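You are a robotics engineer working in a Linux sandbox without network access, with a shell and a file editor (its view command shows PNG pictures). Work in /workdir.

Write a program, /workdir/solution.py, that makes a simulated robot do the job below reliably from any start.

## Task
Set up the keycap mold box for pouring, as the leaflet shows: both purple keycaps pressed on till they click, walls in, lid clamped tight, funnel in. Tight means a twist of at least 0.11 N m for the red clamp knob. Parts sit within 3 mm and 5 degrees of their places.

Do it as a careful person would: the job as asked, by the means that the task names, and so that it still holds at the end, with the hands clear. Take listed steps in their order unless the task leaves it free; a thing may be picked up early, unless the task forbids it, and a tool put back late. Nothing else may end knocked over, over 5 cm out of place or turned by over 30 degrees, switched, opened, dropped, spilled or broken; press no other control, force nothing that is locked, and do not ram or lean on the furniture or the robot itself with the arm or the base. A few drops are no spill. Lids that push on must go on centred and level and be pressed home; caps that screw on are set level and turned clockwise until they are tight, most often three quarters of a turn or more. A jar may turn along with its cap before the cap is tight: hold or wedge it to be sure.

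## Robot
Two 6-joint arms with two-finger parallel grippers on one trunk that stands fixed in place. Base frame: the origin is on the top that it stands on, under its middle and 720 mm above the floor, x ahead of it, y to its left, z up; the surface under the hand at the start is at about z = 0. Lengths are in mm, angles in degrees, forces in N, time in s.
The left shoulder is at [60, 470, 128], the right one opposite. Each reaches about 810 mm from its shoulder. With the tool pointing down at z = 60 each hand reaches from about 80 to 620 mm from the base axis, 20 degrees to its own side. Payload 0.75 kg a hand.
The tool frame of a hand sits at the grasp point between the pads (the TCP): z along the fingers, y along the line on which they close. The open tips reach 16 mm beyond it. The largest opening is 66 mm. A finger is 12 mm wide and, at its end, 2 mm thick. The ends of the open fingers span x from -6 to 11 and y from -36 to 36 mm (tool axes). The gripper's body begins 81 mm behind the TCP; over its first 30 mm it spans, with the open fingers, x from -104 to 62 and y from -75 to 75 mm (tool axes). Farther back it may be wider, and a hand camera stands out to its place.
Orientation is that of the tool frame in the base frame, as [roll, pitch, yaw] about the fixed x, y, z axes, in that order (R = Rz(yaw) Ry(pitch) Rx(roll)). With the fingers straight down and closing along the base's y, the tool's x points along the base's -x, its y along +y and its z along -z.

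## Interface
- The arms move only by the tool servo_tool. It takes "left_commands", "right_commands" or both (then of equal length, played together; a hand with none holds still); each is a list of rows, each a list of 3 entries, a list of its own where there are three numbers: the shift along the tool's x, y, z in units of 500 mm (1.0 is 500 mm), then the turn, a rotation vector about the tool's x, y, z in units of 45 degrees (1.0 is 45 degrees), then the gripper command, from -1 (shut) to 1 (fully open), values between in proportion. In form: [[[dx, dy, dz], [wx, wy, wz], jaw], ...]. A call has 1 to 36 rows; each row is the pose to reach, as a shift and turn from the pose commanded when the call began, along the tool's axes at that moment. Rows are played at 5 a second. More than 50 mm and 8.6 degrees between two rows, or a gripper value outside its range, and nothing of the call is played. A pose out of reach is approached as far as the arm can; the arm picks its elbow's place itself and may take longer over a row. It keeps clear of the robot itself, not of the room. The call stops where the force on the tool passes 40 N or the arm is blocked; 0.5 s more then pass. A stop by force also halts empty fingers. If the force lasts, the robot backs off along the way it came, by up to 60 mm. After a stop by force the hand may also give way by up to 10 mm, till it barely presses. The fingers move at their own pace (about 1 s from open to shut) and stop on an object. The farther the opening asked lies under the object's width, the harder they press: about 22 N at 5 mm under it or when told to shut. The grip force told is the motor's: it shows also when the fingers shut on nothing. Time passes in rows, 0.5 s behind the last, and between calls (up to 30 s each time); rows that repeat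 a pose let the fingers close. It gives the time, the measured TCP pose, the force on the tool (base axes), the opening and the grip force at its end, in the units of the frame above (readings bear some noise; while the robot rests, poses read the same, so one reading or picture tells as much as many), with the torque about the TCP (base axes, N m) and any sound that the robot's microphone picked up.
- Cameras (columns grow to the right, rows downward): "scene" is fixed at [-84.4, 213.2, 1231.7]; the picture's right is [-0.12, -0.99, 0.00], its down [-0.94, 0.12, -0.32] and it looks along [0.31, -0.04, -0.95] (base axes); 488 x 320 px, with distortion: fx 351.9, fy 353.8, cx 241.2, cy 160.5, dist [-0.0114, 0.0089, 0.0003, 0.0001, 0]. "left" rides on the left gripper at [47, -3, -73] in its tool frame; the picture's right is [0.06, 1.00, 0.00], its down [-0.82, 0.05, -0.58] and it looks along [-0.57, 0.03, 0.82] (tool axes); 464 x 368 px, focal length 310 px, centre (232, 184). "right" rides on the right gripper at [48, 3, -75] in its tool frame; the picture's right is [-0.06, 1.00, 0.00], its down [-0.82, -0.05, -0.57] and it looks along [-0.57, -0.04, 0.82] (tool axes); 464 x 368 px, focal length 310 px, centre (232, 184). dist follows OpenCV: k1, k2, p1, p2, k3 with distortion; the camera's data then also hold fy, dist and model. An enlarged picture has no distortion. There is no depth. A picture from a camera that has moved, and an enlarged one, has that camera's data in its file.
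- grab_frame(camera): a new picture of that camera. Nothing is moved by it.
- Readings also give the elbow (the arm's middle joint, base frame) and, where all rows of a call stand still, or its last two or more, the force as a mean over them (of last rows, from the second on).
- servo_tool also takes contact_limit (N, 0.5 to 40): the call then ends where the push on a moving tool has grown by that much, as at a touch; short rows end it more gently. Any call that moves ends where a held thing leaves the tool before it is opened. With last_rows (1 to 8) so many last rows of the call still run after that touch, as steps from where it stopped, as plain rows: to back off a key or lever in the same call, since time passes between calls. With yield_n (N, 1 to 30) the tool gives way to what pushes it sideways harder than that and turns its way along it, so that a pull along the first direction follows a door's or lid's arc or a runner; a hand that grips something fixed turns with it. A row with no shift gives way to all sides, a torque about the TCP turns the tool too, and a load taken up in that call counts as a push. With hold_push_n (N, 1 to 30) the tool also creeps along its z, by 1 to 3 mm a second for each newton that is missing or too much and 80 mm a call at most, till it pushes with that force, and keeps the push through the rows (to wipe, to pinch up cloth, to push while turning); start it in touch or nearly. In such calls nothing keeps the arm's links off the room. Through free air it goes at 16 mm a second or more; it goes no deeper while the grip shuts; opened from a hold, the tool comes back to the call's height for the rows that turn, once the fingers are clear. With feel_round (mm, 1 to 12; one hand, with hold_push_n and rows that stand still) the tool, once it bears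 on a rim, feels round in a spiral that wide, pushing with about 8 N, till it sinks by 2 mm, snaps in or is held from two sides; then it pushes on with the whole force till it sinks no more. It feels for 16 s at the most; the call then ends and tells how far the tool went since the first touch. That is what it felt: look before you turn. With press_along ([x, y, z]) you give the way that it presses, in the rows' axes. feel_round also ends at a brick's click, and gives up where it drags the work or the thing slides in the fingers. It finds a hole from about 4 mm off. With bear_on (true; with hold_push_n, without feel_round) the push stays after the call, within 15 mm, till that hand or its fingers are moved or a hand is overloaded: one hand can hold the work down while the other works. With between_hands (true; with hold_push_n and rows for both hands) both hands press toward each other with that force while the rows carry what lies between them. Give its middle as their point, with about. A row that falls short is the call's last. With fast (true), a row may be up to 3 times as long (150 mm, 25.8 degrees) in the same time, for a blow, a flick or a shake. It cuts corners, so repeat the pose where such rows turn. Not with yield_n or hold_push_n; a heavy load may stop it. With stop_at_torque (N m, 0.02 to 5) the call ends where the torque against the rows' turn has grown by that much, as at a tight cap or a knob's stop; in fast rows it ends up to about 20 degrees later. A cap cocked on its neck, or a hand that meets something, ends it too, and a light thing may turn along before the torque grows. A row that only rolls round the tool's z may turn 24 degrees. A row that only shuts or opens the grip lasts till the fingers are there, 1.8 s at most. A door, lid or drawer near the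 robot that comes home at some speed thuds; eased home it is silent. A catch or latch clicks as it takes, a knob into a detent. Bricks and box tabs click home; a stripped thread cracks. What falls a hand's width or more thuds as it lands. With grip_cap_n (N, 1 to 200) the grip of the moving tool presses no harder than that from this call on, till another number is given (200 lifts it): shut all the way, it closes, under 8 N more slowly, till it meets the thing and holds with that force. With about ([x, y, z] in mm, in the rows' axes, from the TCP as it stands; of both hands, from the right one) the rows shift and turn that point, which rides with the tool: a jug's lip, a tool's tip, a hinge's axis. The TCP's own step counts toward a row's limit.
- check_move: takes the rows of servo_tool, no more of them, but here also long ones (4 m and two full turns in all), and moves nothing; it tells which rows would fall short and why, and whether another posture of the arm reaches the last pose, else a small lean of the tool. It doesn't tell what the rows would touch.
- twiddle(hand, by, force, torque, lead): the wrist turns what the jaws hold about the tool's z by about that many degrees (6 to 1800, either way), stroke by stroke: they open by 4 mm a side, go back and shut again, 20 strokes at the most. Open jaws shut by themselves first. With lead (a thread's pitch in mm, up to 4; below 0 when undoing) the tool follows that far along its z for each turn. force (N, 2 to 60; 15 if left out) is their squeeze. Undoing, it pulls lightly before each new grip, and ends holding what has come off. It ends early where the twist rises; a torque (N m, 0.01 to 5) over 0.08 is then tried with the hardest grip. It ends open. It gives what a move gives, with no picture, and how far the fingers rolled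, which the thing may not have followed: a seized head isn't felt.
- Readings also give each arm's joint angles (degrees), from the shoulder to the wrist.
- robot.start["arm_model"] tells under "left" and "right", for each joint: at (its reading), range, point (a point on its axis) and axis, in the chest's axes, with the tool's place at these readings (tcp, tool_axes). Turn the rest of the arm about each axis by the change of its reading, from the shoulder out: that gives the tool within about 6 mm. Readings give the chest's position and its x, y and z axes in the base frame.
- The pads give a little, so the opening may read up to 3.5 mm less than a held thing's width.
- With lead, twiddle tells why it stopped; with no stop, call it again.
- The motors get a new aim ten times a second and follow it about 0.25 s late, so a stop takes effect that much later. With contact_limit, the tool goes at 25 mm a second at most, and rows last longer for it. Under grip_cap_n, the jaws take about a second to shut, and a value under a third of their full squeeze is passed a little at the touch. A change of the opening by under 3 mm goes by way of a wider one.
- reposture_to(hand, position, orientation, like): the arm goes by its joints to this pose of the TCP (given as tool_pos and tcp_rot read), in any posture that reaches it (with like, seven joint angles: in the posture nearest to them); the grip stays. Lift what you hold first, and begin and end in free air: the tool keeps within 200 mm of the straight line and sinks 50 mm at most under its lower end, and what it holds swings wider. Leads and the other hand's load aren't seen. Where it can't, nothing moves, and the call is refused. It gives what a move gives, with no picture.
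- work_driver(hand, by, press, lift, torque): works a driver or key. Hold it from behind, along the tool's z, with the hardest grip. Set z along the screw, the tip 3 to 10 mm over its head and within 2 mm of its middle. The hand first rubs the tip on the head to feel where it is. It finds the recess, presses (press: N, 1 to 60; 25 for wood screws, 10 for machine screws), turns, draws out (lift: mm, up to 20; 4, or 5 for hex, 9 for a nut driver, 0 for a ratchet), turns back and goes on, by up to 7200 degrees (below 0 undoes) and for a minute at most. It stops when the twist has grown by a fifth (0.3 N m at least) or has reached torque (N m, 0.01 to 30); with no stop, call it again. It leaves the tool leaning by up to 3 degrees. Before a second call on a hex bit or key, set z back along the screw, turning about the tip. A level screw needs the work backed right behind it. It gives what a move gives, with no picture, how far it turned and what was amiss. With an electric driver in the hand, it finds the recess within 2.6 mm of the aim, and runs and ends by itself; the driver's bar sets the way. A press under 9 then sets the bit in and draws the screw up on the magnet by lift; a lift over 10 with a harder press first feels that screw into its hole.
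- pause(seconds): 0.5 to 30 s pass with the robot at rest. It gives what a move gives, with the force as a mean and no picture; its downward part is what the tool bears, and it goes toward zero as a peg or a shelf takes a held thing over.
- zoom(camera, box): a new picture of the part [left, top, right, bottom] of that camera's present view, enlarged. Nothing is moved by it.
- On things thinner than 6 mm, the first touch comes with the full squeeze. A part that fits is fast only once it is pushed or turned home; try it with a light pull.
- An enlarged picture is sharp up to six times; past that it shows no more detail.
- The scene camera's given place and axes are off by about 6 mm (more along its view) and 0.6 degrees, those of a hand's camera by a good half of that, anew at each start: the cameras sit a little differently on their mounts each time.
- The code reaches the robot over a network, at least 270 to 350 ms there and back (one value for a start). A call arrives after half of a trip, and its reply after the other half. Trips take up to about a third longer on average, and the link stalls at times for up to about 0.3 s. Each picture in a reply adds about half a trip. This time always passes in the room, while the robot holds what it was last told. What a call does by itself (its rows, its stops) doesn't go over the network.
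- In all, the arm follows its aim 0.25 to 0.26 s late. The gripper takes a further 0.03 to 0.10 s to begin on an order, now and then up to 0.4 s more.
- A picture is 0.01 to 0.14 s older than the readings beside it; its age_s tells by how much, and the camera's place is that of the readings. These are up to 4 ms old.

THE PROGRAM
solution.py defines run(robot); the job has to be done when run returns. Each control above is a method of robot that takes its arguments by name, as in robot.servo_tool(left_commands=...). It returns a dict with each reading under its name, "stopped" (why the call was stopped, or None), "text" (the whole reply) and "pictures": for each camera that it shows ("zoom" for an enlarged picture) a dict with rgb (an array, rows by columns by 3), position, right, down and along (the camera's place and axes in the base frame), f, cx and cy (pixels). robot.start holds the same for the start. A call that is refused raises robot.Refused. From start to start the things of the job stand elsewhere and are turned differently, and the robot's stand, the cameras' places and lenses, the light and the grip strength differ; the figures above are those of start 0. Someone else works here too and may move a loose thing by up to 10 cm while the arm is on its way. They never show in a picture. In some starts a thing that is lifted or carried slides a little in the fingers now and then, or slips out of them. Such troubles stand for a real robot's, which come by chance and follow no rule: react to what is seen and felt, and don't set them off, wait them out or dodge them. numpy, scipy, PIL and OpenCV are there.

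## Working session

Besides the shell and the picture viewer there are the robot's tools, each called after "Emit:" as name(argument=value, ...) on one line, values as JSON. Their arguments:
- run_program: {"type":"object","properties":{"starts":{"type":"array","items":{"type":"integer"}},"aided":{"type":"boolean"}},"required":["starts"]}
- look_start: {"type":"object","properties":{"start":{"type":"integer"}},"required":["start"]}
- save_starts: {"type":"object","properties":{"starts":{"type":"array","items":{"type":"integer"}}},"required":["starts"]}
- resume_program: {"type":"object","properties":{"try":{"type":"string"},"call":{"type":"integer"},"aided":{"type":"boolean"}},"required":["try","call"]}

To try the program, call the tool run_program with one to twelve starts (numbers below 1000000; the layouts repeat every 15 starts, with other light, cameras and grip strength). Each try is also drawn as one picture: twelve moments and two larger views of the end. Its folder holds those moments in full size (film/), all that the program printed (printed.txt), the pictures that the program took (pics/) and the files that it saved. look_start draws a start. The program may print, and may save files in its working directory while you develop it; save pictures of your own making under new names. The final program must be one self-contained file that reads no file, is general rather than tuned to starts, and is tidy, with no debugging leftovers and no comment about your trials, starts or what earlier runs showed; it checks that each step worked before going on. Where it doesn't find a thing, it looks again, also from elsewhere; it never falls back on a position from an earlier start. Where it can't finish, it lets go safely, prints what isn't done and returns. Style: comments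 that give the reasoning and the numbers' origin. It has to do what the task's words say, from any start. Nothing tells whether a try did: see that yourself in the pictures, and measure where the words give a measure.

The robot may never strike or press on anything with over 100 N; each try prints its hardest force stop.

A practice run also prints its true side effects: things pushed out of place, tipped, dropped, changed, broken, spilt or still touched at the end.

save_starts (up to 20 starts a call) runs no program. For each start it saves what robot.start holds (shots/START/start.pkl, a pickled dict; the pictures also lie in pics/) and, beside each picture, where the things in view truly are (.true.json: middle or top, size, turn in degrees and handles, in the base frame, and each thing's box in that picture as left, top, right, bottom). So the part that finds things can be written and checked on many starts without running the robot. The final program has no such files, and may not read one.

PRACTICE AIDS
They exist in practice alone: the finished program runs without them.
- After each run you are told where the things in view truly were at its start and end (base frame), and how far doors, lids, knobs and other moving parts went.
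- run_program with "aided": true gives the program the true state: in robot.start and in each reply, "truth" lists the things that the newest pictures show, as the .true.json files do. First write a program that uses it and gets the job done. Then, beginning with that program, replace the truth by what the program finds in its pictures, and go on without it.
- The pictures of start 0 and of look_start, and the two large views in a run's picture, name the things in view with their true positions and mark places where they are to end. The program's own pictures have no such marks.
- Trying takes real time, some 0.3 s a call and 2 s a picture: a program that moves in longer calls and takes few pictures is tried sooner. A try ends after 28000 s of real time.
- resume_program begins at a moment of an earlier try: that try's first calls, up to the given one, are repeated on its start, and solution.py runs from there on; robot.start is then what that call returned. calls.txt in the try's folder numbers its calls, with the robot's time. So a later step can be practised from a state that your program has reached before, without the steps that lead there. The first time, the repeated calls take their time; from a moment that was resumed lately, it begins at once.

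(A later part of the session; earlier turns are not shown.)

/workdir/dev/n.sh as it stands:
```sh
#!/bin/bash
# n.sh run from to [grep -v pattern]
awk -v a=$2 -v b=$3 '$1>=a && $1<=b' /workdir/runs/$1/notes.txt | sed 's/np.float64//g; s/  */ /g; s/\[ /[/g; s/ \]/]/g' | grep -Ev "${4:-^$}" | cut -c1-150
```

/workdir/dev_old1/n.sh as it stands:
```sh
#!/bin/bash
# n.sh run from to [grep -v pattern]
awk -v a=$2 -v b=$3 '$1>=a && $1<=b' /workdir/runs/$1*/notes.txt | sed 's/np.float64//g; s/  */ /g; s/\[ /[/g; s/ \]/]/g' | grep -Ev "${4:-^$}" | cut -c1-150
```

```bash
cd /workdir/dev; cat p8_job.py p6_arm.py p4a_kinds.py
```

```text
# ======================================================================================
# Planning how a part gets to its place
# ======================================================================================

Plan = collections.namedtuple("Plan", "cost arm grasp pick opening")
RELEASE = 6.0       # how much wider than a part the fingers open to let go of it
KNOB_OPENING = 43.0     # 9 mm a side, as the mold may shift by 5 mm when a knob is let go
# Ways to get the fingers round a part, for ever tighter spots: the room on each side of the part, how far
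# the fingertips may stop short by coming to rest on something, their least gap to others, and the cost.
SQUEEZES = [(7.5, 1, 1.2, 0), (4.5, 1, 1.2, 1.5), (2.8, 1, 1.2, 4), (2.8, 0, -0.5, 8), (3.5, 3.8, 0, 10)]


def above(T, low):
    """T raised so far that `low`, the height of its load's lowest point, clears everything."""
    return shift(z=max(CLEAR_HEIGHT - low, 25)) @ T


def drawn_back(T):
    """The tool drawn back along its fingers till their tips clear everything."""
    return T @ shift(z=-np.clip((CLEAR_HEIGHT + TIP_Z - T[2, 3]) / max(-T[2, 2], 0.6), 50, 110))


def strain(arm, poses, least=0):
    """What it costs an arm to take these poses: nothing with joints to spare, no end out of reach."""
    room = np.inf
    for T in poses:
        room = min(room, arm.room(T))
        if room < least:
            return np.inf
    return max(12 - room, 0) / 6 + abs(arm.solve(poses[0])[5]) / 300


def points_down(T):
    """Whether the fingers are at most 56 degrees from straight down, with the jaws about level."""
    return T[2, 2] < -0.56 and abs(T[2, 1]) < 0.55


class Planner(Bench):
    def __init__(self, robot):
        super().__init__(robot)
        self.failed = []        # the poses of empty hands at which taking a part went wrong
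        self.ways = None        # the detours of the part in work; they take minutes to find

    def setbacks(self, T):
        """How often it went wrong at this spot with the camera on this side. Something may hide the part from there."""
        return sum(T[:3, 0] @ F[:3, 0] > 0.3 and norm(apply(inv(F), T[:3, 3])[:2]) < 30 for F in self.failed)

    def pick_options(self, arm, thing, grasp, without):
        """The cheapest way for an arm to take a thing in one grasp: cost, tool pose, opening."""
        options = []
        for T in filter(points_down, (thing.pose @ twin @ grasp.pose for twin in thing.kind.twins)):
            cost = strain(arm, [T, drawn_back(T), shift(z=60) @ T]) + abs(T[2, 1]) * 6
            if cost < np.inf:
                options.append((cost + np.abs(arm.solve(T) - arm.joints)[3:].max() / 200 + 6 * self.setbacks(T), T))
        best = np.inf, None, None
        sunk = np.clip(-self.height(thing), 0, 5) if options else 0
        options.sort(key=lambda option: option[0])
        for (cost, T), (spare, give, gap, price) in itertools.product(options, SQUEEZES):
            cost, opening, P = cost + price, min(grasp.width + 2 * spare, OPEN), shift(z=sunk + give) @ T
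            if cost < best[0] and all(self.clearance(P @ shift(z=-back), opening, without) > gap for back in (0, 8, 30, 80)):
                cost += max(6 - self.clearance(shift(z=4) @ P, opening, without), 0) / 2
                if cost < best[0]:
                    best = cost, T, opening
        return best

    def place_options(self, arm, kind, held, width, target, without=None, lenient=0.0):
        """The cheapest way to bring a held part (its pose in the tool's frame) to a target: cost, twin.

        A part is never held just as planned, so once it is held the margins are cut by `lenient` mm.
        """
        best = np.inf, None
        opening, low = min(width + RELEASE, OPEN), apply(target, kind.shape.corners)[:, 2].min()
        for twin in kind.twins:
            T = target @ twin @ inv(held)
            path = [T, above(T, low), shift(z=kind.entry + 25) @ T, drawn_back(T)]
            cost = strain(arm, path, -5 if lenient else 0) + abs(T[2, 1]) * 6 if points_down(T) else np.inf
            if (cost < best[0] and self.clearance(T, width, without) > 1.2 - lenient
                    and all(self.clearance(P, opening, without) > -0.5 - lenient for P in path)):
                cost += max(4 - self.clearance(shift(z=3) @ T, opening, without), 0) / 2
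                if cost < best[0]:
                    best = cost, twin
        return best

    def stations(self, thing):
        """Poses in which a part may be set down: on free spots near it, near the mold and between the arms."""
        kind = thing.kind
        # The spots lie on the board and on the table in front of it and behind it.
        points = apply(self.board.pose, list(itertools.product(range(-260, 261, 20), range(-180, 181, 20), [0])))
        points = points[points[:, 0] > 110]
        inside = self.inside_board(points)
        points[:, 2] = BOARD_TOP * (inside > 0)
        gaps = [other.shape.gaps(apply(inv(other.pose), points + 9 * EZ))
                for other in self.things(thing) if other is not self.board]
        on_racks = self.board.shape.gaps(apply(inv(self.board.pose), points + 9 * EZ)) < 1
        gaps.append(np.linalg.norm(points[:, None] - points[on_racks], axis=2).min(1, initial=200) + 10)
        room = np.min(gaps + [np.abs(inside) + 25], axis=0) - kind.radius
        free = points[room > min(35, room.max() - 10)]
        spots = [free[np.linalg.norm(free - near, axis=1).argmin()] for near in (thing.middle, self.mold.middle, (280, 0, 0))]
        for arm in self.arms:       # each arm needs one within easy reach, even if it is tight
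            if np.linalg.norm(spots - arm.chain.shoulder, axis=1).min() > 560:
                spots.append(points[np.argmax(room - 1000 * (np.linalg.norm(points - arm.chain.shoulder, axis=1) > 560))])
        # The hand tilts through only 90 degrees near the table, but a part that is let go aslant falls the rest of the way.
        rests = kind.rests + [Rest(turn(EX, degrees), 360) for degrees in {KEYCAP: [24], KNOB: [30, 106]}.get(kind, [])]
        return [Thing(kind.shape, kind.resting(attitude, spot), kind)
                for spot in np.unique(spots, axis=0) for rest in rests for attitude in kind.attitudes(rest, 30)]

    def holds(self, kind):
        return list(itertools.product(self.arms, sorted(kind.grasps, key=lambda grasp: grasp.cost)))

    def finishing_cost(self, arm, grasp, thing, place):
        if not grasp.direct:
            return np.inf
        return self.place_options(arm, thing.kind, inv(grasp.pose), grasp.width, self.mold.pose @ place, thing)[0]

    def detours(self, thing, place):
        """Ways by stations, worked out back from the place.

        Gives the stations, what it costs to go on from each, and what it costs to go on from each hold.
        """
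        if self.ways is None:
            stations, holds = self.stations(thing), self.holds(thing.kind)
            links = np.array([[self.pick_options(arm, station, grasp, thing)[0] + grasp.cost for arm, grasp in holds]
                              for station in stations])
            onward = np.array([self.finishing_cost(arm, grasp, thing, place) for arm, grasp in holds])
            for _ in range(4):
                leaving = (links + onward).min(1) + 10
                onward = np.minimum(onward, (links + leaving[:, None]).min(0))
            self.ways = stations, leaving, onward
        return self.ways

    def plan(self, thing, place, present=None):
        """How to take a part so that it gets to its place at the least cost, or None. A change of arms costs extra."""
        holds = self.holds(thing.kind)

        def cheapest(onward):
            best = Plan(np.inf, None, None, None, None)
            for index, (arm, grasp) in enumerate(holds):
                cost = grasp.cost + 2.5 * (present not in (None, arm))
                if cost < best.cost and (cost := cost + onward(index)) < best.cost:
                    taking, T, opening = self.pick_options(arm, thing, grasp, thing)
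                    if cost + taking < best.cost:
                        best = Plan(cost + taking, arm, grasp, T, opening)
            return best if best.arm else None

        return (cheapest(lambda index: self.finishing_cost(*holds[index], thing, place))
                or cheapest(self.detours(thing, place)[2].__getitem__))

    def station_for(self, arm, place):
        """Where to set down the held part so that it gets on best; failing that, where it was taken."""
        load, best = arm.load, (np.inf, arm.source)
        stations, leaving, _ = self.detours(Thing(load.shape, arm.pose @ load.pose, load.kind), place)
        for cost, station in sorted(zip(np.minimum(leaving, 100), stations), key=lambda way: way[0]):
            if cost < best[0]:
                putting, twin = self.place_options(arm, load.kind, load.pose, arm.grasp.width, station.pose, lenient=3)
                if cost + putting < best[0]:
                    best = cost + putting, station.pose @ twin
        return best[1]

    def roll_range(self, arm, T):
        """The widest range of the wrist's roll, in steps of 5 degrees, that keeps the hand at a knob clear."""
        def clear(roll):
            P = arm.rolled(T, roll)
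            return all(arm.room(Q) > 0 and self.clearance(Q, KNOB_OPENING, self.mold) > 4 for Q in (P, drawn_back(P)))

        runs = [list(rolls) for free, rolls in itertools.groupby(range(-160, 161, 5), clear) if free]
        return max(runs, key=len, default=[])


# A joint rests short of its aim: by its sag under the arm's weight, and by its slack against its
# last motion, from friction. Degrees, from comparing aims with readings after free moves; the
# shoulder's figures hold at 400 mm of reach and grow with it.
SAG = np.array([0.0, -0.95, -0.42, 0.0, 0.0, 0.05])
SLACK = np.array([0.18, 0.66, 0.42, 0.18, 0.24, 0.2])


class Trouble(Exception):
    """A step went wrong; the text says how."""


class Arm:
    """One arm and its camera. Poses are true ones: the readings with the joints' offsets added."""

    def __init__(self, robot, side):
        self.robot, self.side = robot, side
        self.chain = Chain(robot.start["arm_model"][side], robot.start["chest position"])
        self.offsets = np.zeros(6)
        self.read(robot.start)
        self.aim = self.joints + self.lag(self.joints)      # what the motors are believed to have been told last
        self.goal = self.pose               # where that aim was meant to bring the tool
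        self.jaw = OPEN
        self.load = None                    # the part in the fingers, with its pose in the tool's frame
        self.grasp = self.source = None     # the grasp in which it was taken, and its pose before that
        self.clicked = False                # whether the microphone has picked up a click
        self.given_mount = inv(self.pose) @ given_camera(robot.start["pictures"][side])
        self.mount = self.given_mount
        self.frame = Picture(robot.start["pictures"][side], np.eye(4))

    def read(self, reply):
        rotation = Rotation.from_euler("xyz", reply[self.side + "_tcp_rot"], degrees=True).as_matrix()
        self.joints = self.chain.inverse(pose(rotation, reply[self.side + "_tool_pos"]))
        self.opening = reply[self.side + "_gripper_width"]
        self.reply = reply

    @property
    def pose(self):
        return self.chain.forward(self.joints + self.offsets)

    def solve(self, T):
        return self.chain.inverse(T) - self.offsets

    def rolled(self, T, roll):
        """A pose turned about the tool's axis, so that the wrist's roll has a given angle."""
        return self.chain.forward(np.r_[self.solve(T)[:5], roll] + self.offsets)

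    def room(self, T):
        """How many degrees the joints have to spare at a pose; below zero it is out of reach."""
        q = self.solve(T)
        return min((q - LOWEST).min(), (HIGHEST - q).min())

    def play(self, aims, **options):
        """Send joint aims as rows, within the rows' limits. Tells whether all were played."""
        poses = [self.chain.forward(self.aim)]
        for aim in aims:
            poses += line(poses[-1], self.chain.forward(aim), 48, 8.2)
        for first in range(0, len(poses) - 1, 36):
            if not self.send([inv(poses[first]) @ T for T in poses[first + 1:first + 37]], **options):
                return False
        self.aim = aims[-1]
        return True

    def send(self, steps, **options):
        """Play poses, given from the one last commanded, as one call. Tells whether all were played."""
        jaw = float(np.clip(2 * self.jaw / OPEN - 1, -1, 1))
        rows = [[(T[:3, 3] / 500).tolist(), (np.degrees(rotvec(T)) / 45).tolist(), jaw] for T in steps]
        self.read(self.robot.servo_tool(**{self.side + "_commands": rows}, **options))
        self.clicked |= any(word in str(self.reply.get("heard")) for word in ("snap", "click"))
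        if self.reply.get("heard"): note("HEARD", self.reply["heard"])
        if self.reply["stopped"]:
            note("STOP", self.reply["stopped"])
            self.aim, self.goal = self.joints + self.lag(self.joints), self.pose
        return not self.reply["stopped"]

    def roll(self, degrees, rate, **options):
        """Turn the wrist alone, clockwise seen from behind, by `rate` degrees a row. Tells whether it got through."""
        while abs(degrees) > 0.1:
            part = np.clip(degrees, -min(170, 35 * rate), min(170, 35 * rate))
            angles = np.linspace(0, part, int(np.ceil(abs(part) / rate)) + 1)[1:]
            if not self.send([turn(EZ, a) for a in angles], **options):
                return False
            self.aim, self.goal = self.aim - np.r_[np.zeros(5), part], self.pose
            degrees -= part
        return True

    @property
    def twist(self):
        """The torque (N m) against a clockwise roll, with the wrist's own friction."""
        return -float(self.pose[:3, 2] @ self.reply[self.side + "_torque"])

    @property
    def push(self):
        """The force (N) with which the hand presses down, with the joints' friction."""
        return self.reply[self.side + "_wrist_force"][2]

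    def lag(self, q, way=0):
        """How far past q to aim for the joints to come to q, moving this way (each from -1 to 1)."""
        reach = self.chain.upper * np.sin(np.radians(q[1] + self.chain.kink)) + self.chain.fore * np.sin(np.radians(q[1] + q[2]))
        return (SAG + SLACK * way) * np.array([1, max(reach, 200) / 400, 1, 1, 1, 1])

    def play_freely(self, aims):
        if not self.play(aims):
            raise Trouble(f"the {self.side} arm was stopped on its way ({self.reply['stopped']})")

    def follow(self, path):
        """Go through joint positions in free air, aiming past each by what the joints fall short."""
        ways = np.clip(np.diff([self.joints] + list(path), axis=0) / 0.2, -1, 1)
        aims = [q + self.lag(q, way) for q, way in zip(path, ways)]
        self.play_freely(aims + aims[-1:])
        # The robot doesn't tell its aim, but in free air that lies within the slack of the reading.
        self.aim = np.clip(self.aim, *(self.joints + self.lag(self.joints, way) for way in (-1, 1)))
        self.goal = self.pose

    def move(self, T, step=30.0):
        """Go straight to a pose in free air, `step` mm a row."""
        self.follow([self.solve(P) for P in line(self.pose, T, step)])

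    def approach(self, T, back, stay=False):
        """Come to a pose exactly, from `back` (a vector) before it.

        Friction makes small reversals unpredictable, so every joint comes from one side, in ever
        shorter steps, and each step is corrected by what the one before fell short. If the hand is to
        go on from there, each joint arrives the way that it will go on. If it is to stay, the pull
        against friction is taken off, or it would creep on as the fingers work.
        """
        goal = self.solve(T)
        lead = self.solve(shift(*back) @ T) - goal
        trend = lead if stay else goal - self.solve(shift(*(-2 * back)) @ T)
        side = np.where(trend > [0, SLACK[1], 0, 0, 0, 0], 1, -1)       # in doubt, the shoulder comes from above
        lead = side * np.maximum(side * lead, 3 * SLACK)
        self.move(self.chain.forward(goal + lead + self.offsets))
        bias = self.lag(goal, -side)
        for share in (0.55, 0.27, 0.1, 0.0):
            self.play_freely([goal + share * lead + bias] * 2)
            # In free air a step falls short by 5 mm at the most.
            note("   short", share, apart(self.pose, self.chain.forward(goal + share * lead + self.offsets))[0])
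            if apart(self.pose, self.chain.forward(goal + share * lead + self.offsets))[0] > 10:
                raise Trouble(f"something is in the {self.side} hand's way")
            bias = bias + 0.8 * (goal + share * lead - self.joints)
        if stay:
            self.play_freely([self.aim + self.lag(goal) - self.lag(goal, -side)])
        self.goal = T

    def go_on(self, *goals, step=2.0):
        """Go on from the last exact goal through others, with the same allowance for the joints' lag.

        On what is in its way the tool presses with 1 to 3.4 N for each mm that it stays short.
        """
        bias = self.aim - self.solve(self.goal)
        aims = [self.solve(P) + bias for A, B in zip((self.goal,) + goals, goals) for P in line(A, B, step)]
        self.goal = goals[-1]
        self.play_freely(aims + aims[-1:])

    def set_jaw(self, width):
        """Open or shut the fingers, and give them the second that this takes."""
        self.jaw = width
        self.play_freely([self.aim] * 5)

    def look(self, box=None):
        """A picture from the hand's camera, or an enlarged one of a part of its view."""
        if box is None:
            data = self.robot.grab_frame(camera=self.side)["pictures"][self.side]
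        else:
            data = self.robot.zoom(camera=self.side, box=[float(v) for v in box])["pictures"]["zoom"]
        # The picture carries the camera's place by the readings, so these are fresh as well.
        self.joints = self.chain.inverse(given_camera(data) @ inv(self.given_mount))
        picture = Picture(data, self.pose @ self.mount)
        picture.arm, picture.blockers = self, [(hand_shape(round(min(self.opening, OPEN))), self.pose)]
        return picture

    def look_at(self, points, margin=20):
        """A picture enlarged so far that these points just fill it, four times at the most."""
        pixels = np.clip(self.frame.project(apply(inv(self.pose @ self.mount), points)), 0, self.frame.size)
        low, high = pixels.min(0) - margin, pixels.max(0) + margin
        half = self.frame.size * np.clip(np.max((high - low) / self.frame.size), 0.25, 1) / 2
        middle = np.clip((low + high) / 2, half, self.frame.size - half)
        return self.look(np.r_[middle - half, middle + half] if half[0] < 0.45 * self.frame.size[0] else None)

    def find_mount(self, picture):
        """Find where the camera truly sits on the hand, from a picture of the open fingers. Tells whether surely."""
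        picture.camera, picture.blockers = self.given_mount, []
        starts = [shift(*(self.given_mount[:3, 2] * depth + EY * across))
                  for depth in (-10, 0, 10) for across in (-3, 3)]
        best = best_of(fit(hand_shape(OPEN), start, picture, 6, (6, 6, 10, 1, 1, 1)) for start in starts)
        self.mount = inv(best.pose) @ self.given_mount
        note("mount", self.side, round(best.score, 2), d6(self.mount, self.given_mount))
        return best.score > 0.8
# ======================================================================================
# The kinds of parts: how each looks, may lie and may be held, and where it goes
# ======================================================================================

Rest = collections.namedtuple("Rest", "attitude period")            # a way to lie; it repeats every `period` of yaw
Grasp = collections.namedtuple("Grasp", "pose width cost direct")   # the tool's pose in the part's frame


def grasps(point, width, bites, leans, closing=EY, approach=-EZ, direct=True, price=0.0):
    """Grasps whose fingertips end a bite beyond a point. A lean below zero lowers the camera's side.

    Only direct ones are fit for putting the part in; the others serve to set a fallen part upright.
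    """
    found = []
    for lean, bite in itertools.product(leans, bites):
        along = apply(turn(closing, lean), approach)
        tool = pose(np.c_[np.cross(closing, along), closing, along], point) @ shift(-TIP_X, 0, bite - TIP_Z)
        cost = price + ((abs(lean) / 15) ** 1.5 if direct else 3) + 0.6 * (bites[0] - bite)
        found.append(Grasp(tool, width, cost, direct))
    return found


class Kind:
    """`twins` are the turns that leave a part the same. `entry` is how far above its place it first
    meets what it goes into, and `seat` how far above its place pressing alone brings it."""

    def __init__(self, name, shape, paint, twins, rests, holds, places, entry, seat=0.0):
        self.name, self.shape, self.paint, self.grasps = name, shape, paint, holds
        self.places, self.entry, self.seat = places, entry, seat
        self.rests = [Rest(*rest) for rest in rests]
        self.twins = [turn(EZ, 360 * k / twins) for k in range(twins)]
        self.round = twins > 4
        corners = shape.corners
        self.middle = (corners.min(0) + corners.max(0)) / 2
        self.radius = np.linalg.norm(corners - self.middle, axis=1).max()

    def attitudes(self, rest, step):
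        return [turn(EZ, yaw) @ rest.attitude for yaw in range(0, rest.period, step)]

    def levelled(self, T):
        """The resting attitude that is nearest to a pose."""
        if self.round:
            attitudes = [turn(EZ, heading(T[:3, 2]) + 90) @ rest.attitude for rest in self.rests]
            return min(attitudes, key=lambda attitude: angle(attitude[:3, 2], T[:3, 2]))
        ups = [T[:3, :3] @ (rest.attitude @ twin)[2, :3] for rest in self.rests for twin in self.twins]
        return swing(max(ups, key=lambda up: up[2]), EZ) @ pose(T[:3, :3])

    def resting(self, attitude, point):
        """The pose of a part that rests at the height of a point, with its middle over it."""
        lowest = apply(attitude, self.shape.corners)[:, 2].min() - self.shape.corners[:, 2].min()
        return shift(*(point - np.r_[apply(attitude, self.middle)[:2], lowest])) @ attitude


UPRIGHT = np.eye(4)
LEANS = (-36, -24, -12, 0, 12, 24, 36)
STEEP = (-84, -66, -48, 48, 66, 84)
LID_LEVEL = PLATE_TOP + WALL_HEIGHT
LID_TOP = LID_LEVEL + LID_THICKNESS
SLOT_DEPTH = POST_TOP - PLATE_TOP


# The angles of the rests are those at which two points of the shape touch the table. Parts may slide
# in the fingers, so each is gripped as far down as the things round it allow.
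KEYCAP = Kind("keycap", keycap_shape(), Paint(272, 18, 0.22), 4,
              [(UPRIGHT, 90), (turn(EX, 98.8), 360), (turn(EX, 131), 360)],
              grasps((0, 0, 5), 16.5, (4.3, 2.5, 1), LEANS)
              + [grasp for x in (4, -4) for grasp in grasps((x, 0, 5), 16.5, (4.3, 2.5, 1), LEANS[1:-1], price=2.5)]
              + grasps((0, 0, 5), 16.5, (2.5, 0), (-126, -105, *STEEP, 105, 126), direct=False),
              [shift(x, 0, 18.5) for x in (STEM_X, -STEM_X)], 4)
# The long wall is held 8 mm off its middle, so that the hand's camera sees both its ends.
LONG_WALL = Kind("long wall", wall_shape(81), Paint(163, 16, 0.22), 2, [(UPRIGHT, 180), (turn(EX, 90), 360)],
                 grasps((-8, 0, 25), 5, (9, 6, 3), LEANS), [shift(0, y, PLATE_TOP) for y in (24, -24)], SLOT_DEPTH)
SHORT_WALL = Kind("short wall", wall_shape(41), Paint(22, 5.5, 0.58), 2, [(UPRIGHT, 180), (turn(EX, 90), 360)],
                  grasps((0, 0, 25), 5, (3, 1), LEANS), [shift(x, 0, PLATE_TOP) @ turn(EZ, 90) for x in (44, -44)], SLOT_DEPTH)
LID = Kind("lid", lid_shape(), None, 2, [(UPRIGHT, 180)],
           grasps((0, 0, 3), 56.4, (7, 4.5, 2), LEANS),
           [shift(z=LID_LEVEL)], STUD_TOP - LID_LEVEL)
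KNOB = Kind("knob", knob_shape(), Paint(2, 7, 0.38), 24, [(UPRIGHT, 1), (turn(EX, 90), 360), (turn(EX, 180), 1)],
            grasps((0, 0, 7), 25.5, (4, 2), LEANS)
            + grasps((0, 0, 8), 25.5, (3,), (-150, -120, *STEEP, 105, 138, 180), direct=False),
            [shift(x, 0, LID_TOP) for x in (STUD_X, -STUD_X)], STUD_TOP - LID_TOP, seat=THREAD)
FUNNEL = Kind("funnel", funnel_shape(), Paint(44, 7, 0.52), 24, [(UPRIGHT, 1), (turn(EX, 63), 360)],
              grasps((0, 0, 36.5), 42, (4,), (-48, *LEANS, 48)) + grasps((0, 0, 36.5), 42, (4,), STEEP, direct=False),
              [shift(z=LID_TOP - 11)], 11)
WALLS = (LONG_WALL, SHORT_WALL)
KINDS = [KEYCAP, LONG_WALL, SHORT_WALL, LID, KNOB, FUNNEL]      # in the leaflet's order
```

```bash
cd /workdir/dev; cat p7_bench.py p5_chain.py
```

```text
# ======================================================================================
# The bench: what stands where, and moving the arms clear of it
# ======================================================================================

WORK_AREA = np.array([[-20, -420], [600, 640]])     # the table top between the arms, as far as they reach
CLEAR_HEIGHT = 90.0                                 # above the studs and above everything that lies about


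class Thing:
    """Something on the bench or in the fingers. Its anchor is its pose when its height and tilt were best known."""

    def __init__(self, shape, T, kind=None, score=1.0):
        self.shape, self.pose, self.anchor, self.kind, self.score = shape, T, T, kind, score

    @property
    def solid(self):
        return self.shape, self.pose

    @property
    def middle(self):
        return apply(self.pose, self.kind.middle if self.kind else (0, 0, 20))

    @property
    def corners(self):
        return apply(self.pose, self.shape.corners)


# A gauge as an arm saw it: its pose in the tool's frame, and the root of that pose's inverse covariance.
Sighting = collections.namedtuple("Sighting", "arm thing joints seen root")


def in_work_area(point):
    return bool(np.all((point[:2] > WORK_AREA[0]) & (point[:2] < WORK_AREA[1])))


def far_apart(features, first, count):
    """The indices of up to `count` rows that differ as much as they can, beginning with a given one."""
    chosen = [int(first)]
    while len(chosen) < min(count, len(features)):
        chosen.append(int(np.argmax(np.linalg.norm(features[:, None] - features[chosen], axis=2).min(1))))
    return chosen


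def scene_picture(robot):
    """The scene camera's view of the work area, put together from tiles enlarged three times."""
    whole = robot.grab_frame(camera="scene")["pictures"]["scene"]
    coarse = Picture(whole)
    outline = coarse.project([(x, y, z) for x in WORK_AREA[:, 0] for y in WORK_AREA[:, 1] for z in (0, 100)]
                             + [(520, 500, 270)])
    low, high = np.clip([outline.min(0), outline.max(0)], 0, coarse.size - 1).astype(int)
    tile, size = coarse.size / 3, tuple(int(n) for n in 3 * (high - low))
    centre = 3 * (np.array([whole["cx"], whole["cy"]]) - low)
    plain = cv2.resize(coarse.rgb[low[1]:high[1], low[0]:high[0]], size).astype(np.float32)
    canvas = plain.copy()
    counts = np.ceil((high - low) / tile - 0.05).astype(int)
    for corner in itertools.product(*(np.linspace(low[a], max(high[a] - tile[a], low[a]), counts[a]) for a in (0, 1))):
        corner = np.minimum(corner, coarse.size - tile)
        part = robot.zoom(camera="scene", box=np.r_[corner, corner + tile].tolist())["pictures"]["zoom"]
        ratio = 3 * whole["f"] / part["f"]
        warp = np.c_[ratio * np.eye(2), centre - 0.5 - ratio * (np.array([part["cx"], part["cy"]]) - 0.5)]
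        image = cv2.warpAffine(part["rgb"][:, :, :3], warp, size, flags=cv2.INTER_CUBIC, borderMode=cv2.BORDER_REPLICATE)
        covered = cv2.dilate(cv2.warpAffine(np.ones(part["rgb"].shape[:2], np.uint8), warp, size), np.ones((7, 7))) > 0
        # Each tile has its own exposure; the plain picture gives a common one.
        canvas[covered] = image[covered] * np.median((plain[covered].sum(1) + 1) / (image[covered].sum(1) + 1.0))
    return Picture(dict(whole, rgb=np.clip(canvas, 0, 255).astype(np.uint8), f=3 * whole["f"], cx=centre[0], cy=centre[1]))


def parking(arm, eye):
    """The pose, drawn in over its own side, in which an arm hides the least of the bench from the scene camera."""
    bench = np.array(list(itertools.product(range(60, 521, 20), range(-330, 431, 20), [10])))
    x, y, _ = arm.chain.shoulder
    poses = [shift(x, y, 300) @ turn(EZ, outward * np.sign(y)) @ shift(x=reach) @ turn(EY, 180)
             for reach in (190, 260, 335) for outward in (55, 30, 80)]
    return min(poses, key=lambda T: arm.chain.bulk(arm.solve(T)).hides(bench, eye).sum())


class Bench:
    def __init__(self, robot):
        self.robot = robot
        self.arms = [Arm(robot, side) for side in ("left", "right")]
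        self.parkings = {arm: parking(arm, np.array(robot.start["pictures"]["scene"]["position"])) for arm in self.arms}
        self.trunk = Thing(trunk_shape(), np.eye(4))
        self.leaflet = self.board = self.mold = None        # the mold is the base with all that is on it
        self.loose = []
        self.fitted = []                    # (kind, place) of the parts on the mold
        self.mirages = []                   # the parts that the scene camera showed and a hand's did not
        self.scene_error = np.eye(4)

    # ---------------------------------------------------------------- room to move

    def things(self, without=None):
        return [thing for thing in [self.trunk, self.leaflet, self.board, self.mold] + self.loose
                if thing is not None and thing is not without]

    def clearance(self, T, opening, without=None, load=None):
        """How far (up to 40 mm) the hand at a pose, with what it carries, is from everything."""
        near = apply(T, finger_points(round(opening)))
        if load is not None:
            near = np.vstack([near, apply(T, load.corners)])
        body = apply(T, BODY_POINTS)
        things = self.things(without)
        corners = apply(inv(T), np.vstack([thing.corners for thing in things]))
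        gap = min(near[:, 2].min(), body[:, 2].min() - 2, hand_shape(round(opening)).distance(corners))
        for thing in things:
            back = inv(thing.pose)
            # The body's points are 15 mm apart, and the leaflet's place is known only roughly.
            spare = 15 if thing is self.leaflet else 0
            gap = min(gap, thing.shape.distance(apply(back, near), 40 + spare) - spare,
                      thing.shape.distance(apply(back, body), 46 + spare) - 6 - spare)
        return gap

    def inside_board(self, points):
        """How far points are inside the board's outline; below zero they are over the table."""
        return np.min(BOARD_HALF - np.abs(apply(inv(self.board.pose), points)[..., :2]), axis=-1)

    def ground(self, point):
        """The height of what lies under a point: the table, the board or the mold."""
        heights = np.arange(0, 75, 0.5)
        column = apply(inv(self.mold.pose), np.c_[np.tile(point[:2], (len(heights), 1)), heights])
        return max((heights * (self.mold.shape.gaps(column) < 0.2)).max(), BOARD_TOP * (self.inside_board(point) > 0))

    def on_rails(self, thing):
        return thing.kind is LID and norm(apply(inv(self.board.pose), thing.middle)[:2] - RAILS) < 40

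    def height(self, thing):
        """How far a thing seems to float above the table or the board."""
        corners = thing.corners
        points = np.vstack([a + (corners - a) * share for a in corners[:8] for share in np.linspace(0.1, 1, 10)])
        return (points[:, 2] - BOARD_TOP * (self.inside_board(points) > 0)).min() - thing.shape.corners[:, 2].min()

    def travel(self, arm, T):
        """Bring the hand to a pose above the things, lifting the arm on the way as far as it needs."""
        start, goal = arm.joints, arm.solve(T)
        count = int(np.ceil(max(np.abs(goal - start).max() / 7, apart(arm.pose, T)[0] / 36, 1)))
        best = None
        for lift in (0, 4, 8, 14, 22, 32):
            raised = np.array([0, -lift, 0, 0, lift * (max(start[4], goal[4]) + lift < 120), 0])
            steps = int(np.ceil(lift / 4))
            path = [*np.linspace(start, start + raised, steps + 1), *np.linspace(start + raised, goal + raised, count + 1)[1:],
                    *np.linspace(goal + raised, goal, steps + 1)[1:]]
            poses = [arm.chain.forward(q + arm.offsets) for q in path]
            gaps = [min(self.clearance(P, arm.jaw, load=arm.load), P[2, 3] - 60) for P in poses]
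            margin = min(gaps) - min(gaps[0] - 2, gaps[-1] - 2, 20)
            if best is None or margin > best[0]:
                best = margin, path
            if margin > 0:
                break
        if best[0] < 0: note("tight travel", best[0])
        arm.follow(best[1][1:])
        if apart(arm.pose, T)[0] > 25:
            raise Trouble(f"the {arm.side} arm didn't get where it was sent")

    def park(self, arm):
        if apart(arm.pose, self.parkings[arm])[0] > 30:
            self.travel(arm, self.parkings[arm])

    def use(self, arm):
        """Make room for an arm by parking the other."""
        for other in self.arms:
            if other is not arm:
                self.park(other)

    def viewpoints(self, arm, target, distance):
        """Poses, clear of everything, in which the hand's camera has a point just above the fingertips."""
        sight = arm.mount[:3, :3] @ arm.frame.ray((arm.frame.centre[0], 95))
        poses = []
        for yaw, (pitch, roll) in itertools.product(range(0, 360, 30), ((0, 0), (-22, 12), (-22, -12), (18, 0), (-35, 0))):
            T = turn(EZ, yaw) @ turn(EY, 180 + pitch) @ turn(EX, roll)
            T = shift(*(target - apply(T, arm.mount[:3, 3] + distance * sight))) @ T
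            if arm.room(T) > 2 and T[2, 3] > CLEAR_HEIGHT + TIP_Z and self.clearance(T, OPEN, load=arm.load) > 25:
                poses.append(T)
        return poses

    # ---------------------------------------------------------------- looking

    def overview(self):
        """The scene camera's picture, with both arms out of the way."""
        for arm in self.arms:
            self.park(arm)
        picture = scene_picture(self.robot)
        picture.camera = self.scene_error @ picture.camera
        picture.blockers = [self.trunk.solid] + [(arm.chain.bulk(arm.joints), np.eye(4)) for arm in self.arms]
        return picture

    def views(self, point, count, distance=215):
        """Pictures of a point from up to `count` sides, the steepest first, by the arm that gets round it best."""
        arm, poses = max(((arm, self.viewpoints(arm, point, distance)) for arm in self.arms),
                         key=lambda choice: len(choice[1]))
        eyes = np.array([(T @ arm.mount)[:3, 3] for T in poses])
        for index in far_apart(eyes, eyes[:, 2].argmax(), count) if poses else ():
            self.use(arm)
            arm.jaw = OPEN if arm.load is None else 0
            self.travel(arm, poses[index])
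            yield arm.look()

    def survey(self):
        """Find what the scene camera shows. Its place is only roughly known, so all is 20 mm off at worst."""
        def seek(shape, around, *where):
            found = search(shape, picture, around, *where)
            return Thing(shape, picture.slide(found.pose, around[2, 3]), score=found.score)

        picture = self.overview()
        facing = turn(EZ, -90)      # the leaflet and the board stand so that the robot can read them
        self.leaflet = seek(leaflet_shape(), shift(520, 450, 0) @ facing, (130, 230), range(-24, 25, 3), 8)
        self.board = seek(board_shape(), shift(290, 100, 0) @ facing, (130, 230), range(-18, 19, 2), 8)
        self.board.pose = flat(self.board.pose)
        self.mold = seek(base_shape(), shift(240, 80, 6), (220, 280), range(0, 180, 6), 6)
        self.loose = []
        for kind in KINDS:
            if not self.notice(kind, picture) and kind is LID:      # an arm may hide it; its rails are the first place to look
                self.loose.append(Thing(LID.shape, self.board.pose @ shift(*RAILS, RAIL_TOP), LID, 0.0))
        note("survey", [round(t.score, 2) for t in self.things()[1:4]], [(t.kind.name, round(t.score, 2), round(tilt(t.pose))) for t in self.loose])
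        show(picture, [t.solid for t in self.things()[1:]], "scene")

    def spot_lid(self, picture):
        """The lid is as white as the table, so only its edges tell. It is sought on its rails first."""
        anywhere = ((shift(*picture.on_level(picture.size / 2, BOARD_TOP)), (130, 130)) if picture.arm
                    else (shift(280, 60, BOARD_TOP), (220, 360)))
        for around, *where in ((self.board.pose @ shift(*RAILS, RAIL_TOP), (24, 24), range(-15, 16, 5), 3),
                               (*anywhere, range(0, 180, 5), 6)):
            found = search(LID.shape, picture, around, *where, [self.mold.solid])
            found = found._replace(pose=picture.slide(found.pose, around[2, 3]))
            # The mold's plate and walls are as long as the lid, and so look like it.
            if found.score > 0.6 and found.count > 200 and norm((found.pose - self.mold.pose)[:2, 3]) > 60:
                return [found]
        return []

    def notice(self, kind, picture):
        """Enter the loose parts of one kind that a picture shows, and return them."""
        def level_at(pixel):
            for level in self.mold.pose[2, 3] + np.array([LID_TOP, LID_LEVEL, PLATE_TOP]):
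                if abs(self.ground(picture.on_level(pixel, level + 5)) - level) < 4.5:
                    return level
            return BOARD_TOP / 2

        # The leaflet has pictures of the parts, and parts that are in their places are not loose.
        ignored = [self.leaflet.solid] + [(kind.shape, self.mold.pose @ shift(z=height) @ place)
                                          for other, place in self.fitted if other is kind for height in (0, kind.seat)]
        fits = self.spot_lid(picture) if kind is LID else spot(kind, picture, level_at, [self.mold.solid], ignored)
        close = picture.arm is not None
        seen = [Thing(kind.shape, found.pose, kind, found.score) for found in fits if found.score > (0.25 if close else 0.12)]
        seen = [new for new in seen if in_work_area(new.middle)
                and (close or all(old.kind is not kind or norm(old.middle - new.middle) > 20 for old in self.mirages))]
        self.loose = [old for old in self.loose if old.kind is not kind
                      or all(norm(old.middle - new.middle) > 28 for new in seen)] + seen
        return seen

    def settle(self, thing, picture, reach):
        """Refine a loose part's pose. A picture tells depth and tilt poorly, so resting on something is preferred."""
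        def refined(start, spread):
            return fit(kind.shape, start, picture, reach, spread, kind.paint, [self.mold.solid])

        kind = thing.kind
        free = refined(thing.pose, (6, 6, 6, 12, 12, 12))
        middle = apply(free.pose, kind.middle)
        # The lid on its rails and a wall that stands on the board can only be level.
        level_only = self.on_rails(thing) or (kind in WALLS and tilt(free.pose) < 20 and self.inside_board(thing.corners).min() > 0)
        pixel, choices = picture.project(middle), [] if level_only else [(free.score - 0.1, free)]
        note("  free", round(free.score, 2), free.count, d6(free.pose, thing.pose), "tilt", tilt(free.pose), "z", free.pose[2, 3])
        ground = self.ground(middle)
        levels = {ground} | ({0, BOARD_TOP} if abs(self.inside_board(middle)) < 12 else set())
        for level in [RAIL_TOP] if self.on_rails(thing) else levels:
            found = refined(on_ray(kind, kind.levelled(free.pose), picture, pixel, level), (6, 6, 0.4, 0.2, 0.2, 8))
            choices.append((found.score + 0.03 * (level == ground), found))
            note("  level", level, round(found.score, 2), d6(found.pose, thing.pose), "z", found.pose[2, 3])
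        gap = self.height(Thing(kind.shape, free.pose))
        if abs(gap) < 9 and not level_only:     # it may lean on the board's edge
            start = shift(*(picture.on_level(pixel, middle[2] - gap) - middle)) @ free.pose
            found = refined(start, (6, 6, 0.4, 6, 6, 8))
            choices.append((found.score - 0.07, found))
            note("  leaning", round(found.score, 2), d6(found.pose, thing.pose), "tilt", tilt(found.pose))
        # From some sides a leaning part looks like an upright one, so what was seen before counts a little too.
        best = max(choices, key=lambda choice: choice[0] - 0.04 * (angle(choice[1].pose[:3, 2], thing.pose[:3, 2]) > 18))[1]
        thing.pose, thing.score = best.pose, best.score

    def locate(self, thing, picture, others=()):
        """Fit the mold or the lid anew in a hand's picture. Tells whether it was found."""
        def slid(T):
            """Pushed about, it keeps its height and tilt, which one picture tells poorly."""
            start = pose((swing(T[:3, 2], thing.anchor[:3, 2]) @ T)[:3, :3], picture.slide(T, thing.anchor[2, 3])[:3, 3])
            return fit(thing.shape, start, picture, 4, (4, 4, 1, 0.4, 0.4, 2), others=others)

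        best, free = slid(thing.pose), track(thing.shape, thing.pose, picture, others)
        if free.score > best.score + 0.05:
            best = best_of([best, slid(free.pose)])
        note("  located", round(best.score, 2), best.count, d6(best.pose, thing.pose), "free", round(free.score, 2), d6(free.pose, best.pose) if free.score > best.score + 0.05 else "")
        if free.score > max(best.score + 0.08, 0.7) and best_of([best, free]) is free:
            best, thing.anchor = free, free.pose
        show(picture, [(thing.shape, best.pose), *others], f"located {best.score:.2f}")
        if best.score > 0.55:
            thing.pose = best.pose
        return best.score > 0.55

    def seek_mold(self):
        """Find the mold anew after it has been moved. The smallest turn keeps its two ends apart."""
        picture = self.overview()
        found = search(self.mold.shape, picture, self.mold.anchor, (170, 170), range(-90, 90, 6), 6)
        note("mold sought", round(found.score, 2), d6(found.pose, self.mold.pose))
        self.mold.pose = picture.slide(found.pose, self.mold.anchor[2, 3])
        if not any(self.locate(self.mold, picture) for picture in self.views(self.mold.middle, 3)):
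            raise Trouble("the mold is not to be seen")

    # ---------------------------------------------------------------- calibrating

    def sightings(self, arm, gauges):
        """See the gauges in postures that differ as much as they can: six of the handier one, two of the other."""
        rounds = [(thing, max((self.viewpoints(arm, thing.middle, distance) for distance in (215, 290)),
                              key=lambda poses: min(len(poses), 24))) for thing in gauges]
        for (thing, poses), count in zip(sorted(rounds, key=lambda one: -min(len(one[1]), 24)), (6, 2)):
            if not poses:
                continue
            joints = np.array([arm.solve(T) for T in poses]) * [1, 1, 1, 2, 2, 0.5]
            chosen = far_apart(joints, np.argmin(np.abs(joints[:, 3]) + np.abs(joints[:, 5])), count)
            for number, index in enumerate(chosen[:1] + sorted(chosen[1:], key=lambda i: joints[i, 5])):
                self.travel(arm, poses[index])
                picture = arm.look_at(thing.corners, 70 if number < 2 else 12)
                found = fit(thing.shape, track(thing.shape, thing.pose, picture).pose, picture, 2)
                note("  view", arm.side, thing is self.mold, round(found.score, 2), found.count, d6(found.pose, thing.pose))
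                show(picture, [(thing.shape, found.pose)], "gauge")
                if found.score > 0.62:
                    # No picture is trusted to better than 0.3 mm and 0.2 degrees.
                    spread = np.linalg.inv(found.weight) + np.diag(np.r_[[0.3] * 3, np.radians([0.2] * 3)] ** 2)
                    thing.pose = found.pose
                    yield Sighting(arm, thing, arm.joints, inv(arm.pose) @ found.pose,
                                   np.linalg.cholesky(np.linalg.inv(spread)).T)

    def solve_offsets(self, sightings):
        """Find the joints' offsets with which all sightings show each gauge at one place, resting where it should.

        Gives how far each sighting is off, as a multiple of what is to be expected.
        """
        usual = np.array([0.8, 0.6, 0.6, 1.0, 1.0, 3.0])      # degrees, from the task's 2 to 6 at the fingers
        guesses = {one.thing: one.thing.pose for one in sightings}
        levels = [RAIL_TOP if self.on_rails(thing) else T[2, 3] - self.height(thing) for thing, T in guesses.items()]

        def misses(x):
            x = x.reshape(-1, 6)
            for arm, offsets in zip(self.arms, x):
                arm.offsets = offsets.copy()
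            for (thing, T), step in zip(guesses.items(), x[2:]):
                thing.pose = nudge(T, step * [1, 1, 1, 0.01, 0.01, 0.01])
            return np.concatenate([root @ difference(arm.chain.forward(q + arm.offsets) @ seen, thing.pose)
                                   for arm, thing, q, seen, root in sightings] + list(x[:2] / usual)
                                  + [[(thing.pose[2, 3] - level) / 0.7 for thing, level in zip(guesses, levels)]])

        start = np.concatenate([arm.offsets for arm in self.arms] + [np.zeros(6 * len(guesses))])
        left = misses(least_squares(misses, start).x)[:6 * len(sightings)]
        return np.sqrt(np.mean(left.reshape(-1, 6) ** 2, axis=1))

    def calibrate(self):
        """Find the errors of both arms and of the scene camera from pictures of the mold and the lid."""
        gauges = [self.mold] + [thing for thing in self.loose if thing.kind is LID]
        surveyed = {thing: thing.pose for thing in self.things(self.trunk)}
        sightings = []
        for arm in reversed(self.arms):
            self.use(arm)
            for sighting in self.sightings(arm, gauges):
                sightings.append(sighting)
                self.solve_offsets(sightings)
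            # A wrong fit, or a gauge that someone has moved, stands out from the rest.
            while sightings and (misfits := self.solve_offsets(sightings)).max() > 3.5:
                note("  dropped", misfits)
                del sightings[misfits.argmax()]
            if sum(one.arm is arm for one in sightings) < 4:
                raise Trouble(f"the {arm.side} arm's pictures don't agree")
            # The gauges' shift tells the scene camera's error for all things, unless they have been moved.
            seen = {one.thing for one in sightings}
            errors = [error for thing in seen if norm(error := (thing.pose - surveyed[thing])[:2, 3]) < 28]
            self.scene_error = shift(*np.mean(errors or [(0, 0)], axis=0))
            for thing, T in surveyed.items():
                thing.pose = thing.anchor = thing.pose if thing in seen else self.scene_error @ T
            note("calibrated", arm.side, misfits, [a.offsets for a in self.arms], [(t.pose[:3, 3], round(tilt(t.pose), 1)) for t in gauges], errors)

    def get_ready(self):
        """Calibrate the cameras and the arms, and find the things."""
        self.scene_error = np.eye(4)
        for arm in self.arms:
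            arm.offsets = np.zeros(6)
            # The black fingers don't show against something dark; the arm is then moved to bare table.
            if not arm.find_mount(arm.look()):
                note("mount doubtful", arm.side)
                self.park(arm)
                arm.find_mount(arm.look())
        self.survey()
        self.calibrate()
# ======================================================================================
# The arms
# ======================================================================================

# Waist, shoulder, elbow, forearm roll, wrist bend and wrist roll; the third reading is no joint.
JOINTS = [0, 1, 3, 4, 5, 6]
# Planned poses keep about 10 degrees from the joints' stops, and away from a straight elbow or
# wrist, where a small move of the tool needs a large one of the joints.
LOWEST = np.array([-160, -90, 36, -95, 20, -163])
HIGHEST = np.array([160, 64, 168, 95, 116, 163])


class Chain:
    """The geometry of one arm. With all joints at zero it points up, the elbow kinked forward."""

    def __init__(self, model, chest):
        _, self.shoulder, elbow, _, wrist, _ = np.array(model["point"])[JOINTS] + chest
        self.upper, self.fore = norm(elbow - self.shoulder), norm(wrist - elbow)
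        self.hand = norm(np.array(model["tcp"]) + chest - wrist)
        self.kink = model["at"][3] - angle(elbow - self.shoulder, wrist - elbow)

    def forward(self, q):
        return (shift(*self.shoulder) @ turn(EZ, -q[0]) @ turn(EY, q[1] + self.kink) @ shift(z=self.upper)
                @ turn(EY, q[2] - self.kink) @ shift(z=self.fore)
                @ turn(EZ, -q[3]) @ turn(EY, q[4]) @ turn(EZ, -q[5]) @ shift(z=self.hand))

    def bulk(self, q):
        """A rough shape round the upper arm, the forearm and the hand."""
        T, s = self.forward(q), Shape()
        elbow = self.shoulder + apply(turn(EZ, -q[0]) @ turn(EY, q[1] + self.kink), self.upper * EZ)
        points = [self.shoulder, elbow, T[:3, 3] - self.hand * T[:3, 2], T[:3, 3]]
        ball = unit([way for way in itertools.product((-1, 0, 1), repeat=3) if any(way)])
        for a, b, radius in zip(points, points[1:], (55, 65, 90)):
            s.solid(np.vstack([a + radius * ball, b + radius * ball]))
        return s

    def inverse(self, T):
        """The joint angles for a tool pose, elbow up. Out of reach, the arm is stretched toward it."""
        wrist = T[:3, 3] - self.hand * T[:3, 2] - self.shoulder
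        cosine = (wrist @ wrist - self.upper ** 2 - self.fore ** 2) / (2 * self.upper * self.fore)
        bend = np.arccos(np.clip(cosine, -1, 1))
        slope = (np.arctan2(norm(wrist[:2]), wrist[2])
                 - np.arctan2(self.fore * np.sin(bend), self.upper + self.fore * np.cos(bend)))
        M = (turn(EY, -np.degrees(slope + bend)) @ turn(EZ, -heading(wrist)) @ T)[:3, :3]
        return np.array([-heading(wrist), np.degrees(slope) - self.kink, np.degrees(bend) + self.kink,
                         -heading(M[:2, 2]), angle(M[:, 2], EZ), -heading((-M[2, 0], M[2, 1]))])
```

```bash
cd /workdir; ls runs | tail -15; dev/n.sh 024_start100 470 560 "short|in hand" | head -120
```

```text
022_start111
023_start102
023_start103
023_start106
023_start109
024_start100
024_start101
024_start106
024_start109
024_start111
024_start112
024_start113
024_start114
024_start115
024_start121
473 gripped 25.0 [2.68 -0.93 0.78 -0.23 -0.07 -0.26]
475 stroke 319.44 True 0.04 25.0 0.2
475 TRUE rel [66.18 0.77 67.] yaw 48.0 tilt 3 base [158.0, 0.0, 39.0] -5.0 3 est rel [69.93 -0.22 64.97]
485 gripped 23.8 [2.33 -0.31 0.88 -0.07 -0.19 -0.14]
487 stroke 319.04 True 0.04 23.7 0.0
487 TRUE rel [66.27 0.93 66.] yaw 96.0 tilt 3 base [157.0, 0.0, 39.0] -6.0 3 est rel [68.45 0.07 64.41]
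497 gripped 23.9 [2.57 -0.12 -0.46 -0.08 -0.05 -0.23]
499 stroke 252.48 True -0.01 23.9 -0.7
499 TRUE rel [66.07 0.46 66.] yaw -158.0 tilt 4 base [160.0, -2.0, 38.0] -3.0 4 est rel [68.04 1.09 62.12]
504 located 0.94 1068 [3.56 -2.42 1.58 -0.57 -0.9 1.38] free 0.94 
504 v112 located 0.94
504 in place 0.96 249 [0.25 -0.25 6.85 0.25 -0.25 -0.]
504 v113 after
504 knob 1 right -115 -60 6.85 [(1849.5788607254317), 0]
504 drawing the mold -115 -60 [91.72 -0.4 0.]
512 gripped 24.2 [-2.01 -0.74 0.34 -0.16 0.43 0.49]
518 located 0.94 1050 [-12.08 0.08 -0.17 -0.05 -0.02 0.04] free 0.94 
518 v114 located 0.94
518 in place 0.92 241 [0.33 -0.29 7.15 0.3 -0.43 -0.]
518 v115 after
518 knob 1 right -125 -50 7.15 [(1849.5788607254317), 0]
526 gripped 24.9 [-0.03 0.74 -1.11 0.07 0.11 -0.12]
528 stroke 74.5 True 0.09 24.9 5.0
528 TRUE rel [-70.18 0.1 62.] yaw 17.0 tilt 4 base [159.0, -2.0, 38.0] -4.0 4 est rel [-68.57 1.62 65.38]
532 gripped 24.1 [-1.63 -0.18 -0.55 -0.01 0.41 -0.53]
533 stroke 74.57 True -0.02 24.1 0.2
533 TRUE rel [-70.06 -0.67 62.] yaw -59.0 tilt 3 base [159.0, -2.0, 38.0] -3.0 3 est rel [-70.37 0.57 66.46]
542 gripped 24.2 [-0.95 -0.06 -0.11 0.07 0.25 0.28]
543 stroke 74.89 True 0.05 24.2 1.0
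543 TRUE rel [-70.06 -0.67 62.] yaw -134.0 tilt 3 base [158.0, -2.0, 38.0] -3.0 3 est rel [-68.97 -0.28 66.3]
552 gripped 23.9 [-0.85 0.17 0.63 -0.09 -0.01 0.16]
553 stroke 74.5 True 0.04 23.9 0.0
553 TRUE rel [-69.11 0.38 62.] yaw 150.0 tilt 3 base [157.0, -2.0, 38.0] -3.0 3 est rel [-69.03 -0.36 66.79]
556 gripped 23.8 [-1.49 1.06 0.92 0.31 0.16 -0.22]
557 stroke 74.59 True 0.01 23.8 0.7
557 TRUE rel [-70.18 0.1 61.] yaw 77.0 tilt 3 base [157.0, -2.0, 38.0] -4.0 3 est rel [-69.67 0.61 66.96]
560 gripped 23.4 [-2.51 0.98 1.34 0.37 0.08 -0.12]
```

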